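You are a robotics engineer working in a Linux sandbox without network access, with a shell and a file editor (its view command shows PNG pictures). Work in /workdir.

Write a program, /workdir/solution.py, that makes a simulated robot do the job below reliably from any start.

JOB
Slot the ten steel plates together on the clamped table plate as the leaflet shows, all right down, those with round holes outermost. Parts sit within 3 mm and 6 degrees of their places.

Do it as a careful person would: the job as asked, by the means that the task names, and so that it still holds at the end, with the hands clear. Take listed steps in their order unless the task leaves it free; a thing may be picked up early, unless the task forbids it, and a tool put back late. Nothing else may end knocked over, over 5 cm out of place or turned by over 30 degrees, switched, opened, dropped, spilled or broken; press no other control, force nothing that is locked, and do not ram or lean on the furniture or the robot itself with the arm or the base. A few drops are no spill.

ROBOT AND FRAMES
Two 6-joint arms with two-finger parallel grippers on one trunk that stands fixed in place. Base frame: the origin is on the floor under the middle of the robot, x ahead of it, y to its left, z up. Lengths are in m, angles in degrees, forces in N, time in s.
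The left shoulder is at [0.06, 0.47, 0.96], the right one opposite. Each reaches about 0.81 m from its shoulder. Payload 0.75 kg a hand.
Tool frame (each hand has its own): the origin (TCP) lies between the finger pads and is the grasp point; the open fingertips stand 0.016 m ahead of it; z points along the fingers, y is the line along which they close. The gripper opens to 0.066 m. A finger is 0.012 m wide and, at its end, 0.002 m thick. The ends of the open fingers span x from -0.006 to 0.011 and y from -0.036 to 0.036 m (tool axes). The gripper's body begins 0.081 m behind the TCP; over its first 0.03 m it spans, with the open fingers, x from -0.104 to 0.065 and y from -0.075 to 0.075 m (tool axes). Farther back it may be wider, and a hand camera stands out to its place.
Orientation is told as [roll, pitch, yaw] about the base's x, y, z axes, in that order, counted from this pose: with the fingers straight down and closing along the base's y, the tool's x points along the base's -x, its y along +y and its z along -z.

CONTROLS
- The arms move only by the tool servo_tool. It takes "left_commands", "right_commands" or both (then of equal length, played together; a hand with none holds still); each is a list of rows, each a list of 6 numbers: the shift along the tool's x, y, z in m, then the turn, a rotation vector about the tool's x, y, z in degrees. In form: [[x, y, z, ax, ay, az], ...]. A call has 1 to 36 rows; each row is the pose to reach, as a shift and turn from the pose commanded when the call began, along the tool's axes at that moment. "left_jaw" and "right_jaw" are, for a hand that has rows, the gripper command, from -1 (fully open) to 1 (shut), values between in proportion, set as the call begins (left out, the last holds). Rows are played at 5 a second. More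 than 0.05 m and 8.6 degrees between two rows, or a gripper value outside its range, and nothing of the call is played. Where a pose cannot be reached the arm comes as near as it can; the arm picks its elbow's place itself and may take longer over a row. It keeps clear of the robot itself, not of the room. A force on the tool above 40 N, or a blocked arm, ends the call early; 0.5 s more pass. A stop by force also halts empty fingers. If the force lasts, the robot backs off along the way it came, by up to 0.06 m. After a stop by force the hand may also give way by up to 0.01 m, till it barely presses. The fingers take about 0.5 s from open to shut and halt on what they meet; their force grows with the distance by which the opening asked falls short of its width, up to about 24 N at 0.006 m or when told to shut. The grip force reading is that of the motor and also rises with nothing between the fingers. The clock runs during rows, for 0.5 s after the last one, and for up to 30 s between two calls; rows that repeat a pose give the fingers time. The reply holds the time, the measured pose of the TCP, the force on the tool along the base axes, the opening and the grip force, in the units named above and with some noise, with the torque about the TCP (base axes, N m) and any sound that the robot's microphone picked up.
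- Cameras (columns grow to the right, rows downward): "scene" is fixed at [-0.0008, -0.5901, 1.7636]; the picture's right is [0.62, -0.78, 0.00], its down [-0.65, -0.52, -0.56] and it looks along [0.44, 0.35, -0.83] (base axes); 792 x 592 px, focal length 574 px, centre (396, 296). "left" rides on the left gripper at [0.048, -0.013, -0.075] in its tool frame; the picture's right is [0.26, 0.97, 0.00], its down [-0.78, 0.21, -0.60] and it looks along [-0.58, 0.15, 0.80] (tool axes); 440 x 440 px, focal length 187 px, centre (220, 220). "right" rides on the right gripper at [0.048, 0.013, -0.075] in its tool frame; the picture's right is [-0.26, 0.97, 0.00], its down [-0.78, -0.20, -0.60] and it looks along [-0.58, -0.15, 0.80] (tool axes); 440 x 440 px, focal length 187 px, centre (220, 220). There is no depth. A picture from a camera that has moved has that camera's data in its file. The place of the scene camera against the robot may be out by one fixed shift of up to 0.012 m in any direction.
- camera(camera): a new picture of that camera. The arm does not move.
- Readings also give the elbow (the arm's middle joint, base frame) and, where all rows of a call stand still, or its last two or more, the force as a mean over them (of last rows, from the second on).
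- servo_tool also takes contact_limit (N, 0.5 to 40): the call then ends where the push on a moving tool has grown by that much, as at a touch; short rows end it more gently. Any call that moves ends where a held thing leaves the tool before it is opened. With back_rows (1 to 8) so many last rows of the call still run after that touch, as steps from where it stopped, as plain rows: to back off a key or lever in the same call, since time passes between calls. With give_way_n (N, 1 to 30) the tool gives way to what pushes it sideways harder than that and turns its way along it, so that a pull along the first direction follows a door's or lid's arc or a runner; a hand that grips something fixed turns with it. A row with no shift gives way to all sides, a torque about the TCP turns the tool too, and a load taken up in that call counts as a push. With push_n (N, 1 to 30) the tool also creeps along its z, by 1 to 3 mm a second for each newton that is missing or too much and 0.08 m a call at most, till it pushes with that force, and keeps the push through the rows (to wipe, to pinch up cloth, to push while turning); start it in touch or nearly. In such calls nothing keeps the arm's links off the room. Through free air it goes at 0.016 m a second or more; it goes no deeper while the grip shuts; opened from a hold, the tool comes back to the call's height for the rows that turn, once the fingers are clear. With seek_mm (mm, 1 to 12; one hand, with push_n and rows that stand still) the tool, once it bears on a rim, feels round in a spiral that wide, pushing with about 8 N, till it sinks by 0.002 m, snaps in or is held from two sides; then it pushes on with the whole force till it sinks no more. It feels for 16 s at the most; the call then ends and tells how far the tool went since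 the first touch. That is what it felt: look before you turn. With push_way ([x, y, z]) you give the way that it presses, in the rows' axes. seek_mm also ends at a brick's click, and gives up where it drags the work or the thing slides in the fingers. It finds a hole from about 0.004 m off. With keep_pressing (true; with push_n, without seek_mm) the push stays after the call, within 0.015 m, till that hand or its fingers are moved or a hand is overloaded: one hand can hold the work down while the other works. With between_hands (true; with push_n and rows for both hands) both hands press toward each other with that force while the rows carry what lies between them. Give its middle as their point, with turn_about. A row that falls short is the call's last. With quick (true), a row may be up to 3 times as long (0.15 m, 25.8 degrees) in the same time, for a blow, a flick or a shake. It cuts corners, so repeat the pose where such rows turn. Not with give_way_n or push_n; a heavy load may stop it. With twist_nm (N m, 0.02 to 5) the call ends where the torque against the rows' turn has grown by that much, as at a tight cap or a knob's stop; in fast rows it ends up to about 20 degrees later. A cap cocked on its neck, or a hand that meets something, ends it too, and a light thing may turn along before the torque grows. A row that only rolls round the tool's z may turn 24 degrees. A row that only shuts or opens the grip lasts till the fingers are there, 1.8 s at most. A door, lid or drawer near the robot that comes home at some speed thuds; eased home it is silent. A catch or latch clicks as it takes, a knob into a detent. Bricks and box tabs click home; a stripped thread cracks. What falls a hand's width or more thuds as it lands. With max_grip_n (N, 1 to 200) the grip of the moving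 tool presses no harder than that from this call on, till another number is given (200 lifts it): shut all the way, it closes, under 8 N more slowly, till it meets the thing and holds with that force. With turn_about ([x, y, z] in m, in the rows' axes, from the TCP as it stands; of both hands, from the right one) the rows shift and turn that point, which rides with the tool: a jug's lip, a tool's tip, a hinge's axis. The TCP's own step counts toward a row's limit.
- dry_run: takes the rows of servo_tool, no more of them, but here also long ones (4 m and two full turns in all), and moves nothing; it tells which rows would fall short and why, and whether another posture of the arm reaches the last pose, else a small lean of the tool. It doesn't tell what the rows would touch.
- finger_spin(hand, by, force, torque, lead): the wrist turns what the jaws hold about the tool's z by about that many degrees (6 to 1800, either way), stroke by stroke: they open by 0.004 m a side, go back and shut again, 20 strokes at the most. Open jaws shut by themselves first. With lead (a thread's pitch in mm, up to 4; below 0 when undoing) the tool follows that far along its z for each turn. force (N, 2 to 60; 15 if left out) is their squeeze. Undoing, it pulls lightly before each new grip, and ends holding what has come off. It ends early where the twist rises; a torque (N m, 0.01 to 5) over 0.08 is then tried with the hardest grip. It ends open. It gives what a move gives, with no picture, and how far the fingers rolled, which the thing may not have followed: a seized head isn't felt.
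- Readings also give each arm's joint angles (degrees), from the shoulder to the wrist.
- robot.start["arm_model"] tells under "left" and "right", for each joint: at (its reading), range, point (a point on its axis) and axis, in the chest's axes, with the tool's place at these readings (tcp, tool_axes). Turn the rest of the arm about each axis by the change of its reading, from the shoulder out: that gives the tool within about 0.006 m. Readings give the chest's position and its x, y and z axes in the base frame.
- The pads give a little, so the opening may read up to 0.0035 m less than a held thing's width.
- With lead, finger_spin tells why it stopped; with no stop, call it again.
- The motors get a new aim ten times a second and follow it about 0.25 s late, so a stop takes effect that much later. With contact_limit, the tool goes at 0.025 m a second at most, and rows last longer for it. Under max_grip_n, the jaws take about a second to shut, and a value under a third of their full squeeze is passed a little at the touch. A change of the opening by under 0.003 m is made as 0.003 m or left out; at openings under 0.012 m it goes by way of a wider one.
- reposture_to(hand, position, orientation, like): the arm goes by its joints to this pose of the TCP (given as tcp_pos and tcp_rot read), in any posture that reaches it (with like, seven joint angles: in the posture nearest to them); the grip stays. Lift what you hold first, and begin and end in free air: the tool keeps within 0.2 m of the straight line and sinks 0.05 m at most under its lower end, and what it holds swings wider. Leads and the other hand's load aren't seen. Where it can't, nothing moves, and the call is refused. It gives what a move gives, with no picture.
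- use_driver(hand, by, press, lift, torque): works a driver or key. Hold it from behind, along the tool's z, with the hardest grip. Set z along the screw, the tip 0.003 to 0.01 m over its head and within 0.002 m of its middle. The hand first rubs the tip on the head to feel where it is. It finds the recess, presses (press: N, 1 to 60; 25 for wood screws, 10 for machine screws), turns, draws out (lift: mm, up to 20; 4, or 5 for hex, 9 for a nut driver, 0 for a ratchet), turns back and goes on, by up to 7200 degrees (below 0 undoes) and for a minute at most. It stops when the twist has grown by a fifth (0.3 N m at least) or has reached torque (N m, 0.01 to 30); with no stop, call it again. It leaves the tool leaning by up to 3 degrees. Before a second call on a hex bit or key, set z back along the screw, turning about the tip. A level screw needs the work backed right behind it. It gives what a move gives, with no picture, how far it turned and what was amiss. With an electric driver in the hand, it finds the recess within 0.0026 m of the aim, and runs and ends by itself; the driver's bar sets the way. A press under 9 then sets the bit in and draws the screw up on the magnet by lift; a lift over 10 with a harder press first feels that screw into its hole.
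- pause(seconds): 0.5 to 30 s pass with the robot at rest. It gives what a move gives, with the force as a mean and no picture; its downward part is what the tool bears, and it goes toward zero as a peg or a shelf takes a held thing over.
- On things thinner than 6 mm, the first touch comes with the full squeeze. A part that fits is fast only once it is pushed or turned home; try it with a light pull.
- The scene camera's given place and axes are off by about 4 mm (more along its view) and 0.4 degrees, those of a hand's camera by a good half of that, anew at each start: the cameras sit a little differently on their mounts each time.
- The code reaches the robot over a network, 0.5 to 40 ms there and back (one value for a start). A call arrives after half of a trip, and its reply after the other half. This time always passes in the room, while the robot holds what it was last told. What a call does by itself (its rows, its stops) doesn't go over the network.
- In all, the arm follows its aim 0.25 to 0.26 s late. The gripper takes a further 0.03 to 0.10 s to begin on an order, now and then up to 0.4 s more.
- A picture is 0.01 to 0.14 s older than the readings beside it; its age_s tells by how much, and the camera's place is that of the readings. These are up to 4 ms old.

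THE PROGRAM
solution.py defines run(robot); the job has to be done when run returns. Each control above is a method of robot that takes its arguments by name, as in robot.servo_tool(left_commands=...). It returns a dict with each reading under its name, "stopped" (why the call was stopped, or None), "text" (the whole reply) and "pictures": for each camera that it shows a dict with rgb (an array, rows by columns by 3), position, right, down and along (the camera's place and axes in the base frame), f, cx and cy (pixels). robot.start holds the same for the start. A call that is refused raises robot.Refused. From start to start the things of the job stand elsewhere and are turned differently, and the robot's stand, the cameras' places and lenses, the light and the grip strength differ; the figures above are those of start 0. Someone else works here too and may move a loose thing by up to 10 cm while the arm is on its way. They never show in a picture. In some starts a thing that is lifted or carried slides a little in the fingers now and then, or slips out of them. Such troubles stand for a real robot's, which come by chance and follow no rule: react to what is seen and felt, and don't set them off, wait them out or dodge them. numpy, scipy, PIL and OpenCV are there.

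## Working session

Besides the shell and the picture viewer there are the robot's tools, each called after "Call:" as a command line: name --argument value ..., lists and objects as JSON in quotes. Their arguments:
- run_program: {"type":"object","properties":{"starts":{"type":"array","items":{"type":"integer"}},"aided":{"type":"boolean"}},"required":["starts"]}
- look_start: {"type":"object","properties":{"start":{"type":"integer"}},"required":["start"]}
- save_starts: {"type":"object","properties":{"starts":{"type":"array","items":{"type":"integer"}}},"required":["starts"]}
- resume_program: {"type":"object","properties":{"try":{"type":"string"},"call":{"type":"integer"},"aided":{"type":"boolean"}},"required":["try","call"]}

Start 0 reads:
time_s: 0.0
left_tcp_pos: [0.3316, 0.1251, 1.0118]
left_tcp_rot: [0.6, 0.4, 0.0]
left_wrist_force: [-0.2, 0.4, -0.9]
left_moment: [-0.02, -0.03, 0.01]
left_width: 0.066
left_gripper_force: 0.1
left_joint angles: [51.8, 16.5, 0.0, 77.2, 0.0, 87.0, 51.7]
left_elbow: [0.148, 0.3581, 1.2312]
right_tcp_pos: [0.3056, -0.7386, 1.0404]
right_tcp_rot: [1.6, 1.4, 0.0]
right_wrist_force: [-0.5, -0.9, 0.1]
right_moment: [-0.04, 0.02, -0.02]
right_width: 0.066
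right_gripper_force: 0.1
right_joint angles: [-47.5, 2.3, 0.0, 91.0, 0.0, 88.8, -47.6]
right_elbow: [0.108, -0.5231, 1.2572]
chest position: [-0.0001, -0.0002, 0.9601]
chest axes: [[1.0, 0.0, 0.0], [0.0, 1.0, 0.0], [0.0, 0.0, 1.0]]
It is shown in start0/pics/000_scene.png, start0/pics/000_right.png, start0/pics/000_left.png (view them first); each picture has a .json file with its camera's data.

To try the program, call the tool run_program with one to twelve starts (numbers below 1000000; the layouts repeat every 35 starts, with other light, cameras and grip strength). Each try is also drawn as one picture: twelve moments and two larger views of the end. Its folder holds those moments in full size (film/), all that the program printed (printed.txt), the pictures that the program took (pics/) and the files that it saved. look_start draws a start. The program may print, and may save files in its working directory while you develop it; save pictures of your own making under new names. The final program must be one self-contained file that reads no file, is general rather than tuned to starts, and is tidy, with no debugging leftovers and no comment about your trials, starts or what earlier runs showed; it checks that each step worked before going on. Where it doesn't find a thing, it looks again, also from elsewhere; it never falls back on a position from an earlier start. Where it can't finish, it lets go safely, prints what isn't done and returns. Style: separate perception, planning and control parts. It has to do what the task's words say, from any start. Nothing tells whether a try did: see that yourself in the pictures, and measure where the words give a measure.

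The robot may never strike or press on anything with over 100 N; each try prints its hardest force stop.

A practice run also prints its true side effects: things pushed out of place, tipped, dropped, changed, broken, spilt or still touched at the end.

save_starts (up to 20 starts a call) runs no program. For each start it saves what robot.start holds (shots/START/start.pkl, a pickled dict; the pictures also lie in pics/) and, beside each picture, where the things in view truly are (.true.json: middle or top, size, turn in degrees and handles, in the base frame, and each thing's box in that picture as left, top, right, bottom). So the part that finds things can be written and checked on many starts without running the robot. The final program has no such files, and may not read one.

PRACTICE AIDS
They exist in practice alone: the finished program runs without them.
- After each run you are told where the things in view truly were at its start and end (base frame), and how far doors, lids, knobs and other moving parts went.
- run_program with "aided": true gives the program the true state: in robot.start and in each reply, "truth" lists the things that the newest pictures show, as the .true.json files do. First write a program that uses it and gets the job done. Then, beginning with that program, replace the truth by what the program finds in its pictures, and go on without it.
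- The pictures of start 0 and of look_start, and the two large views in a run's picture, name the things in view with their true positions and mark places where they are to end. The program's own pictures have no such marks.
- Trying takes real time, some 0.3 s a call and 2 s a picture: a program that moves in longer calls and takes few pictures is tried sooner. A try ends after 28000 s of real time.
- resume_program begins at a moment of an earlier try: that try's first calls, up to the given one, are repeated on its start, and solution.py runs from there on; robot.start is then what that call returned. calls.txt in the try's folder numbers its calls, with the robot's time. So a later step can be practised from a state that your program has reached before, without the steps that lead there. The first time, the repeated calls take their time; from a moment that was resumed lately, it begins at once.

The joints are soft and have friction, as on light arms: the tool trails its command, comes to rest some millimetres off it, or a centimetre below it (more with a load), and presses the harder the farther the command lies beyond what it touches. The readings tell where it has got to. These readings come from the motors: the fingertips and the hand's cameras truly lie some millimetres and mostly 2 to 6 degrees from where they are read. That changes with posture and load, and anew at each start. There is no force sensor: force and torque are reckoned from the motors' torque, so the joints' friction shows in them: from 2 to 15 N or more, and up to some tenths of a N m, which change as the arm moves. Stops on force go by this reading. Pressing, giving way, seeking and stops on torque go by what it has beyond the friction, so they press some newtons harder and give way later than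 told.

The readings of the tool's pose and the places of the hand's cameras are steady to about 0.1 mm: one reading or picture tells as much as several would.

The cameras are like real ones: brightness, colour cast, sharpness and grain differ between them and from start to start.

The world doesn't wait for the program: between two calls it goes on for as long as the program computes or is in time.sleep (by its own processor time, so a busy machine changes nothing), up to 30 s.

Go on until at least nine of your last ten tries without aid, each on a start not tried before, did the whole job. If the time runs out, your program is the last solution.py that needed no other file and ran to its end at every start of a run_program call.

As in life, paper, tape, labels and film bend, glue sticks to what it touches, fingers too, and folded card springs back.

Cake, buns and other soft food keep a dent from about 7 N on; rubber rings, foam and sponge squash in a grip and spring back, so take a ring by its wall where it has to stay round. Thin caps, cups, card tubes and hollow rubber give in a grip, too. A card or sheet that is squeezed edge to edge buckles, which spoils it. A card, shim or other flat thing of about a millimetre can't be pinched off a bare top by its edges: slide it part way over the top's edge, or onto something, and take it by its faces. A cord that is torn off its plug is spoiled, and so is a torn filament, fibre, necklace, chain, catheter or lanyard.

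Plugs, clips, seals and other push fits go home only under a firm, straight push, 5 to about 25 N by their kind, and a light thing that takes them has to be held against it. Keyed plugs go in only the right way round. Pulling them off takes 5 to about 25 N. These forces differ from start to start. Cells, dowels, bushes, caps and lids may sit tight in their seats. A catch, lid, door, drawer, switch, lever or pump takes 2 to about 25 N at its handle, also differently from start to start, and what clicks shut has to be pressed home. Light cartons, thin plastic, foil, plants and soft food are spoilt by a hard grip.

```bash
cd /workdir; ls -laR . | head -50; for f in start0/pics/*.json; do echo $f; cat $f; echo; done; nproc; free -g; python3 -c "import cv2, numpy, scipy; print(cv2.__version__, numpy.__version__, scipy.__version__)"
```

```text
.:
total 16
drwxr-xr-x  4 agent agent 4096 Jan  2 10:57 .
drwxr-xr-x 22 root  root  4096 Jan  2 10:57 ..
drwxr-xr-x  2 agent agent 4096 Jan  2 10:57 pics
drwxr-xr-x  3 agent agent 4096 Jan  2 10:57 start0

./pics:
total 8
drwxr-xr-x 2 agent agent 4096 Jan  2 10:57 .
drwxr-xr-x 4 agent agent 4096 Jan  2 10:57 ..

./start0:
total 12
drwxr-xr-x 3 agent agent 4096 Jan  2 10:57 .
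drwxr-xr-x 4 agent agent 4096 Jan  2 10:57 ..
drwxr-xr-x 2 agent agent 4096 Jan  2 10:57 pics

./start0/pics:
total 1288
drwxr-xr-x 2 agent agent   4096 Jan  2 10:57 .
drwxr-xr-x 3 agent agent   4096 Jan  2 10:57 ..
-rw-r--r-- 1 agent agent    198 Jan  1  1970 000_left.json
-rw-r--r-- 1 agent agent 303339 Jan  1  1970 000_left.png
-rw-r--r-- 1 agent agent    199 Jan  1  1970 000_right.json
-rw-r--r-- 1 agent agent 275510 Jan  1  1970 000_right.png
-rw-r--r-- 1 agent agent    199 Jan  1  1970 000_scene.json
-rw-r--r-- 1 agent agent 712610 Jan  1  1970 000_scene.png
start0/pics/000_left.json
{"position": [0.2844, 0.1109, 1.0876], "right": [-0.2555, 0.9667, 0.0109], "down": [0.7796, 0.1993, 0.5937], "along": [0.5717, 0.1601, -0.8047], "f": 186.9, "cx": 220.0, "cy": 220.0, "age_s": 0.031}
start0/pics/000_right.json
{"position": [0.2598, -0.7282, 1.1168], "right": [0.2556, 0.9665, 0.0198], "down": [0.7895, -0.2206, 0.5728], "along": [0.558, -0.1308, -0.8195], "f": 186.9, "cx": 220.0, "cy": 220.0, "age_s": 0.042}
start0/pics/000_scene.json
{"position": [-0.0008, -0.5901, 1.7636], "right": [0.6199, -0.7846, 0.0], "down": [-0.6518, -0.515, -0.5568], "along": [0.4369, 0.3452, -0.8307], "f": 573.9, "cx": 396.0, "cy": 296.0, "age_s": 0.118}
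2
               total        used        free      shared  buff/cache   available
Mem:               3           0           3           0           0           3
Swap:              0           0           0
4.12.0 2.3.5 1.16.1
```

View /workdir/start0/pics/000_scene.png

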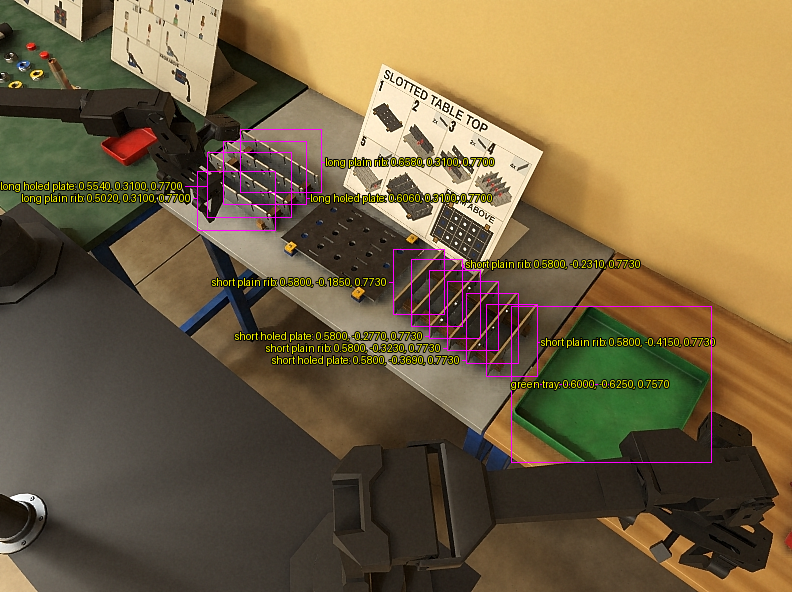

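View /workdir/start0/pics/000_right.png

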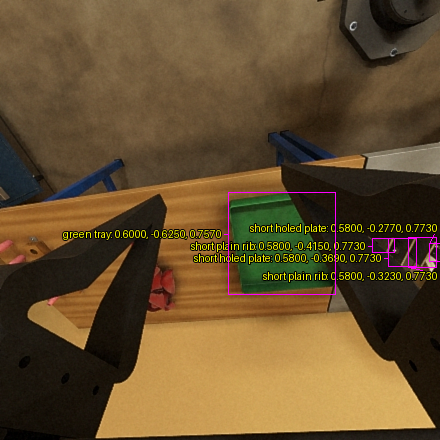

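View /workdir/start0/pics/000_left.png

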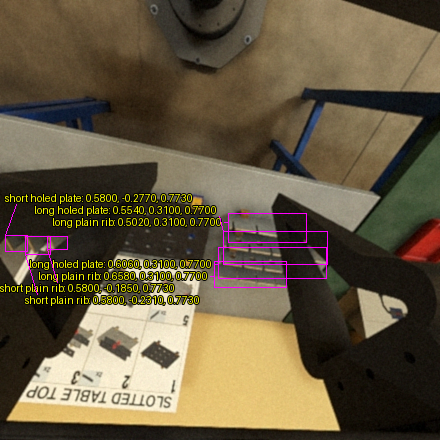

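Call:
save_starts --starts '[0,1,2,3,4,5,6,7,8,9,10,11,12,13,14,15,16,17,18,19]'

```text
shots/0: start.pkl, pics/000_scene.true.json, pics/000_right.true.json, pics/000_left.true.json
shots/1: start.pkl, pics/000_scene.true.json, pics/000_right.true.json, pics/000_left.true.json
shots/2: start.pkl, pics/000_scene.true.json, pics/000_right.true.json, pics/000_left.true.json
shots/3: start.pkl, pics/000_scene.true.json, pics/000_right.true.json, pics/000_left.true.json
shots/4: start.pkl, pics/000_scene.true.json, pics/000_right.true.json, pics/000_left.true.json
shots/5: start.pkl, pics/000_scene.true.json, pics/000_right.true.json, pics/000_left.true.json
shots/6: start.pkl, pics/000_scene.true.json, pics/000_right.true.json, pics/000_left.true.json
shots/7: start.pkl, pics/000_scene.true.json, pics/000_right.true.json, pics/000_left.true.json
shots/8: start.pkl, pics/000_scene.true.json, pics/000_right.true.json, pics/000_left.true.json
shots/9: start.pkl, pics/000_scene.true.json, pics/000_right.true.json, pics/000_left.true.json
shots/10: start.pkl, pics/000_scene.true.json, pics/000_right.true.json, pics/000_left.true.json
shots/11: start.pkl, pics/000_scene.true.json, pics/000_right.true.json, pics/000_left.true.json
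shots/12: start.pkl, pics/000_scene.true.json, pics/000_right.true.json, pics/000_left.true.json
shots/13: start.pkl, pics/000_scene.true.json, pics/000_right.true.json, pics/000_left.true.json
shots/14: start.pkl, pics/000_scene.true.json, pics/000_right.true.json, pics/000_left.true.json
shots/15: start.pkl, pics/000_scene.true.json, pics/000_right.true.json, pics/000_left.true.json
shots/16: start.pkl, pics/000_scene.true.json, pics/000_right.true.json, pics/000_left.true.json
shots/17: start.pkl, pics/000_scene.true.json, pics/000_right.true.json, pics/000_left.true.json
shots/18: start.pkl, pics/000_scene.true.json, pics/000_right.true.json, pics/000_left.true.json
shots/19: start.pkl, pics/000_scene.true.json, pics/000_right.true.json, pics/000_left.true.json
```

Call:
look_start --start 1

```text
time_s: 0.0
left_tcp_pos: [0.3367, 0.1087, 1.0272]
left_tcp_rot: [0.5, 0.5, 0.0]
left_wrist_force: [0.3, -0.3, -0.3]
left_moment: [0.01, -0.02, -0.04]
left_width: 0.0659
left_gripper_force: 0.0
left_joint angles: [52.5, 19.8, 0.0, 69.2, 0.1, 91.7, 52.4]
left_elbow: [0.156, 0.3451, 1.222]
right_tcp_pos: [0.3051, -0.7384, 1.0082]
right_tcp_rot: [1.5, 1.4, 0.1]
right_wrist_force: [0.2, -0.7, -0.2]
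right_moment: [0.04, 0.01, 0.0]
right_width: 0.0659
right_gripper_force: 0.0
right_joint angles: [-47.6, 2.9, 0.0, 96.5, 0.0, 82.7, -47.6]
right_elbow: [0.1099, -0.5248, 1.2571]
chest position: [0.0, -0.0001, 0.96]
chest axes: [[1.0, 0.0, 0.0], [0.0, 1.0, 0.0], [0.0, 0.0, 1.0]]
pictures: runs/002_start1/pics/000_scene.png, runs/002_start1/pics/000_right.png, runs/002_start1/pics/000_left.png
```

```bash
cd /workdir; ls -R shots/0 runs; cat shots/0/pics/000_scene.true.json; echo; python3 -c "
import pickle
d=pickle.load(open('shots/0/start.pkl','rb'))
for k,v in d.items():
    if k=='pictures':
        for c,p in v.items(): print(c,{a:(b if a!='rgb' else b.shape) for a,b in p.items()})
    else: print(k,v)
"
```

```text
runs:
002_start1

runs/002_start1:
pics

runs/002_start1/pics:
000_left.json
000_left.png
000_right.json
000_right.png
000_scene.json
000_scene.png

shots/0:
pics
start.pkl

shots/0/pics:
000_left.json
000_left.png
000_left.true.json
000_right.json
000_right.png
000_right.true.json
000_scene.json
000_scene.png
000_scene.true.json
{"time_s": 0.0, "things": [{"name": "long holed plate", "centre": [0.606, 0.31, 0.77], "size": [0.27, 0.004, 0.056], "yaw": -90.0, "tilt": 0, "foot_top_z": [0.742, 0.798], "box": [223, 141, 306, 204]}, {"name": "long plain rib", "centre": [0.502, 0.31, 0.77], "size": [0.27, 0.004, 0.056], "yaw": -90.0, "tilt": 0, "foot_top_z": [0.742, 0.798], "box": [197, 171, 275, 230]}, {"name": "long plain rib", "centre": [0.658, 0.31, 0.77], "size": [0.27, 0.004, 0.056], "yaw": -90.0, "tilt": 0, "foot_top_z": [0.742, 0.798], "box": [240, 129, 321, 192]}, {"name": "long holed plate", "centre": [0.554, 0.31, 0.77], "size": [0.27, 0.004, 0.056], "yaw": -90.0, "tilt": 0, "foot_top_z": [0.742, 0.798], "box": [207, 152, 291, 217]}, {"name": "short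 holed plate", "centre": [0.58, -0.277, 0.773], "size": [0.17, 0.004, 0.05], "yaw": 0.0, "tilt": 0, "foot_top_z": [0.748, 0.798], "box": [429, 270, 480, 338]}, {"name": "short plain rib", "centre": [0.58, -0.185, 0.773], "size": [0.17, 0.004, 0.05], "yaw": 0.0, "tilt": 0, "foot_top_z": [0.748, 0.798], "box": [393, 249, 444, 314]}, {"name": "short plain rib", "centre": [0.58, -0.231, 0.773], "size": [0.17, 0.004, 0.05], "yaw": 0.0, "tilt": 0, "foot_top_z": [0.748, 0.798], "box": [411, 259, 462, 326]}, {"name": "short plain rib", "centre": [0.58, -0.323, 0.773], "size": [0.17, 0.004, 0.05], "yaw": 0.0, "tilt": 0, "foot_top_z": [0.748, 0.798], "box": [447, 281, 498, 350]}, {"name": "short plain rib", "centre": [0.58, -0.415, 0.773], "size": [0.17, 0.004, 0.05], "yaw": 0.0, "tilt": 0, "foot_top_z": [0.748, 0.798], "box": [486, 304, 537, 376]}, {"name": "short holed plate", "centre": [0.58, -0.369, 0.773], "size": [0.17, 0.004, 0.05], "yaw": 0.0, "tilt": 0, "foot_top_z": [0.748, 0.798], "box": [466, 293, 518, 363]}, {"name": "green tray", "centre": [0.6, -0.625, 0.757], "size": [0.26, 0.3, 0.035], "yaw": -90.0, "tilt": 0, "foot_top_z": [0.74, 0.775], "box": [511, 306, 711, 462]}]}
stopped None
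text time_s: 0.0
left_tcp_pos: [0.3316, 0.1251, 1.0118]
left_tcp_rot: [0.6, 0.4, 0.0]
left_wrist_force: [-0.2, 0.4, -0.9]
left_moment: [-0.02, -0.03, 0.01]
left_width: 0.066
left_gripper_force: 0.1
left_joint angles: [51.8, 16.5, 0.0, 77.2, 0.0, 87.0, 51.7]
left_elbow: [0.148, 0.3581, 1.2312]
right_tcp_pos: [0.3056, -0.7386, 1.0404]
right_tcp_rot: [1.6, 1.4, 0.0]
right_wrist_force: [-0.5, -0.9, 0.1]
right_moment: [-0.04, 0.02, -0.02]
right_width: 0.066
right_gripper_force: 0.1
right_joint angles: [-47.5, 2.3, 0.0, 91.0, 0.0, 88.8, -47.6]
right_elbow: [0.108, -0.5231, 1.2572]
chest position: [-0.0001, -0.0002, 0.9601]
chest axes: [[1.0, 0.0, 0.0], [0.0, 1.0, 0.0], [0.0, 0.0, 1.0]]
time_s 0.0
left_tcp_pos [0.3316, 0.1251, 1.0118]
left_tcp_rot [0.6, 0.4, 0.0]
left_wrist_force [-0.2, 0.4, -0.9]
left_moment [-0.02, -0.03, 0.01]
left_width 0.066
left_gripper_force 0.1
left_joint angles [51.8, 16.5, 0.0, 77.2, 0.0, 87.0, 51.7]
left_elbow [0.148, 0.3581, 1.2312]
right_tcp_pos [0.3056, -0.7386, 1.0404]
right_tcp_rot [1.6, 1.4, 0.0]
right_wrist_force [-0.5, -0.9, 0.1]
right_moment [-0.04, 0.02, -0.02]
right_width 0.066
right_gripper_force 0.1
right_joint angles [-47.5, 2.3, 0.0, 91.0, 0.0, 88.8, -47.6]
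right_elbow [0.108, -0.5231, 1.2572]
chest position [-0.0001, -0.0002, 0.9601]
chest axes [[1.0, 0.0, 0.0], [0.0, 1.0, 0.0], [0.0, 0.0, 1.0]]
scene {'position': array([-8.0000e-04, -5.9010e-01,  1.7636e+00]), 'right': array([ 0.6199, -0.7846,  0.    ]), 'down': array([-0.6518, -0.515 , -0.5568]), 'along': array([ 0.4369,  0.3452, -0.8307]), 'f': 573.9, 'cx': 396.0, 'cy': 296.0, 'age_s': 0.118, 'rgb': (592, 792, 3)}
right {'position': array([ 0.2598, -0.7282,  1.1168]), 'right': array([0.2556, 0.9665, 0.0198]), 'down': array([ 0.7895, -0.2206,  0.5728]), 'along': array([ 0.558 , -0.1308, -0.8195]), 'f': 186.9, 'cx': 220.0, 'cy': 220.0, 'age_s': 0.042, 'rgb': (440, 440, 3)}
left {'position': array([0.2844, 0.1109, 1.0876]), 'right': array([-0.2555,  0.9667,  0.0109]), 'down': array([0.7796, 0.1993, 0.5937]), 'along': array([ 0.5717,  0.1601, -0.8047]), 'f': 186.9, 'cx': 220.0, 'cy': 220.0, 'age_s': 0.031, 'rgb': (440, 440, 3)}
arm_model {'left': {'at': [51.78, 16.46, 0.0, 77.24, 0.03, 87.04, 51.68], 'range': [[-175.0, 175.0], [-104.0, 70.0], [0.0, 0.0], [2.0, 178.0], [-175.0, 175.0], [-105.0, 126.0], [-175.0, 175.0]], 'point': [[0.06, 0.47, -0.048], [0.06, 0.47, 0.0], [0.06, 0.47, 0.0], [0.1479, 0.3583, 0.2708], [0.2714, 0.2016, 0.2579], [0.3332, 0.1232, 0.2514], [0.3323, 0.1242, 0.1467]], 'axis': [[0.0, 0.0, -1.0], [0.7856, 0.6187, 0.0], [0.0, 0.0, 0.0], [0.7856, 0.6187, 0.0], [-0.6175, 0.784, 0.0646], [0.7856, 0.6188, -0.0005], [0.0084, -0.0099, 0.9999]], 'slides': [False, False, False, False, False, False, False], 'tcp': [0.3316, 0.1251, 0.0517], 'tool_axes': [[-1.0, 0.0008, 0.0076], [0.0009, 1.0, 0.0099], [-0.0076, 0.0099, -0.9999]]}, 'right': {'at': [-47.55, 2.33, 0.0, 90.96, -0.01, 88.83, -47.6], 'range': [[-175.0, 175.0], [-104.0, 70.0], [0.0, 0.0], [2.0, 178.0], [-175.0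, 175.0], [-105.0, 126.0], [-175.0, 175.0]], 'point': [[0.06, -0.47, -0.0481], [0.06, -0.47, 0.0], [0.06, -0.47, 0.0], [0.1084, -0.5229, 0.2973], [0.2432, -0.6702, 0.2858], [0.3106, -0.7439, 0.2801], [0.308, -0.741, 0.1754]], 'axis': [[0.0, 0.0, 1.0], [0.7378, 0.675, 0.0], [0.0, 0.0, 0.0], [0.7378, 0.675, 0.0], [0.6739, -0.7366, -0.0574], [0.7378, 0.675, -0.0001], [-0.025, 0.0272, -0.9993]], 'slides': [False, False, False, False, False, False, False], 'tcp': [0.3057, -0.7385, 0.0805], 'tool_axes': [[-0.9997, -0.0004, 0.0242], [0.0002, 0.9996, 0.0272], [-0.0242, 0.0272, -0.9993]]}}
```

View /workdir/runs/002_start1/pics/000_scene.png

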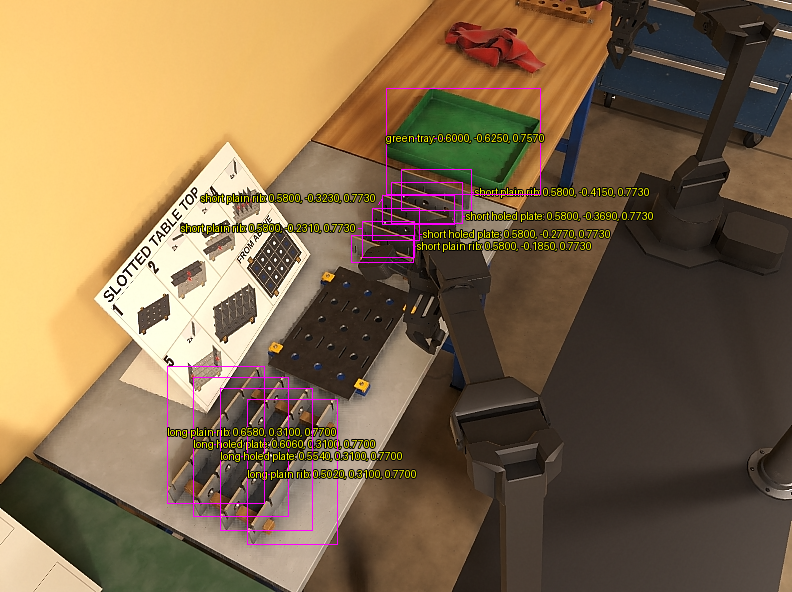

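Call:
save_starts --starts '[20,21,22,23,24,25,26,27,28,29,30,31,32,33,34,35,36,70]'

```text
shots/20: start.pkl, pics/000_scene.true.json, pics/000_right.true.json, pics/000_left.true.json
shots/21: start.pkl, pics/000_scene.true.json, pics/000_right.true.json, pics/000_left.true.json
shots/22: start.pkl, pics/000_scene.true.json, pics/000_right.true.json, pics/000_left.true.json
shots/23: start.pkl, pics/000_scene.true.json, pics/000_right.true.json, pics/000_left.true.json
shots/24: start.pkl, pics/000_scene.true.json, pics/000_right.true.json, pics/000_left.true.json
shots/25: start.pkl, pics/000_scene.true.json, pics/000_right.true.json, pics/000_left.true.json
shots/26: start.pkl, pics/000_scene.true.json, pics/000_right.true.json, pics/000_left.true.json
shots/27: start.pkl, pics/000_scene.true.json, pics/000_right.true.json, pics/000_left.true.json
shots/28: start.pkl, pics/000_scene.true.json, pics/000_right.true.json, pics/000_left.true.json
shots/29: start.pkl, pics/000_scene.true.json, pics/000_right.true.json, pics/000_left.true.json
shots/30: start.pkl, pics/000_scene.true.json, pics/000_right.true.json, pics/000_left.true.json
shots/31: start.pkl, pics/000_scene.true.json, pics/000_right.true.json, pics/000_left.true.json
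shots/32: start.pkl, pics/000_scene.true.json, pics/000_right.true.json, pics/000_left.true.json
shots/33: start.pkl, pics/000_scene.true.json, pics/000_right.true.json, pics/000_left.true.json
shots/34: start.pkl, pics/000_scene.true.json, pics/000_right.true.json, pics/000_left.true.json
shots/35: start.pkl, pics/000_scene.true.json, pics/000_right.true.json, pics/000_left.true.json
shots/36: start.pkl, pics/000_scene.true.json, pics/000_right.true.json, pics/000_left.true.json
shots/70: start.pkl, pics/000_scene.true.json, pics/000_right.true.json, pics/000_left.true.json
```

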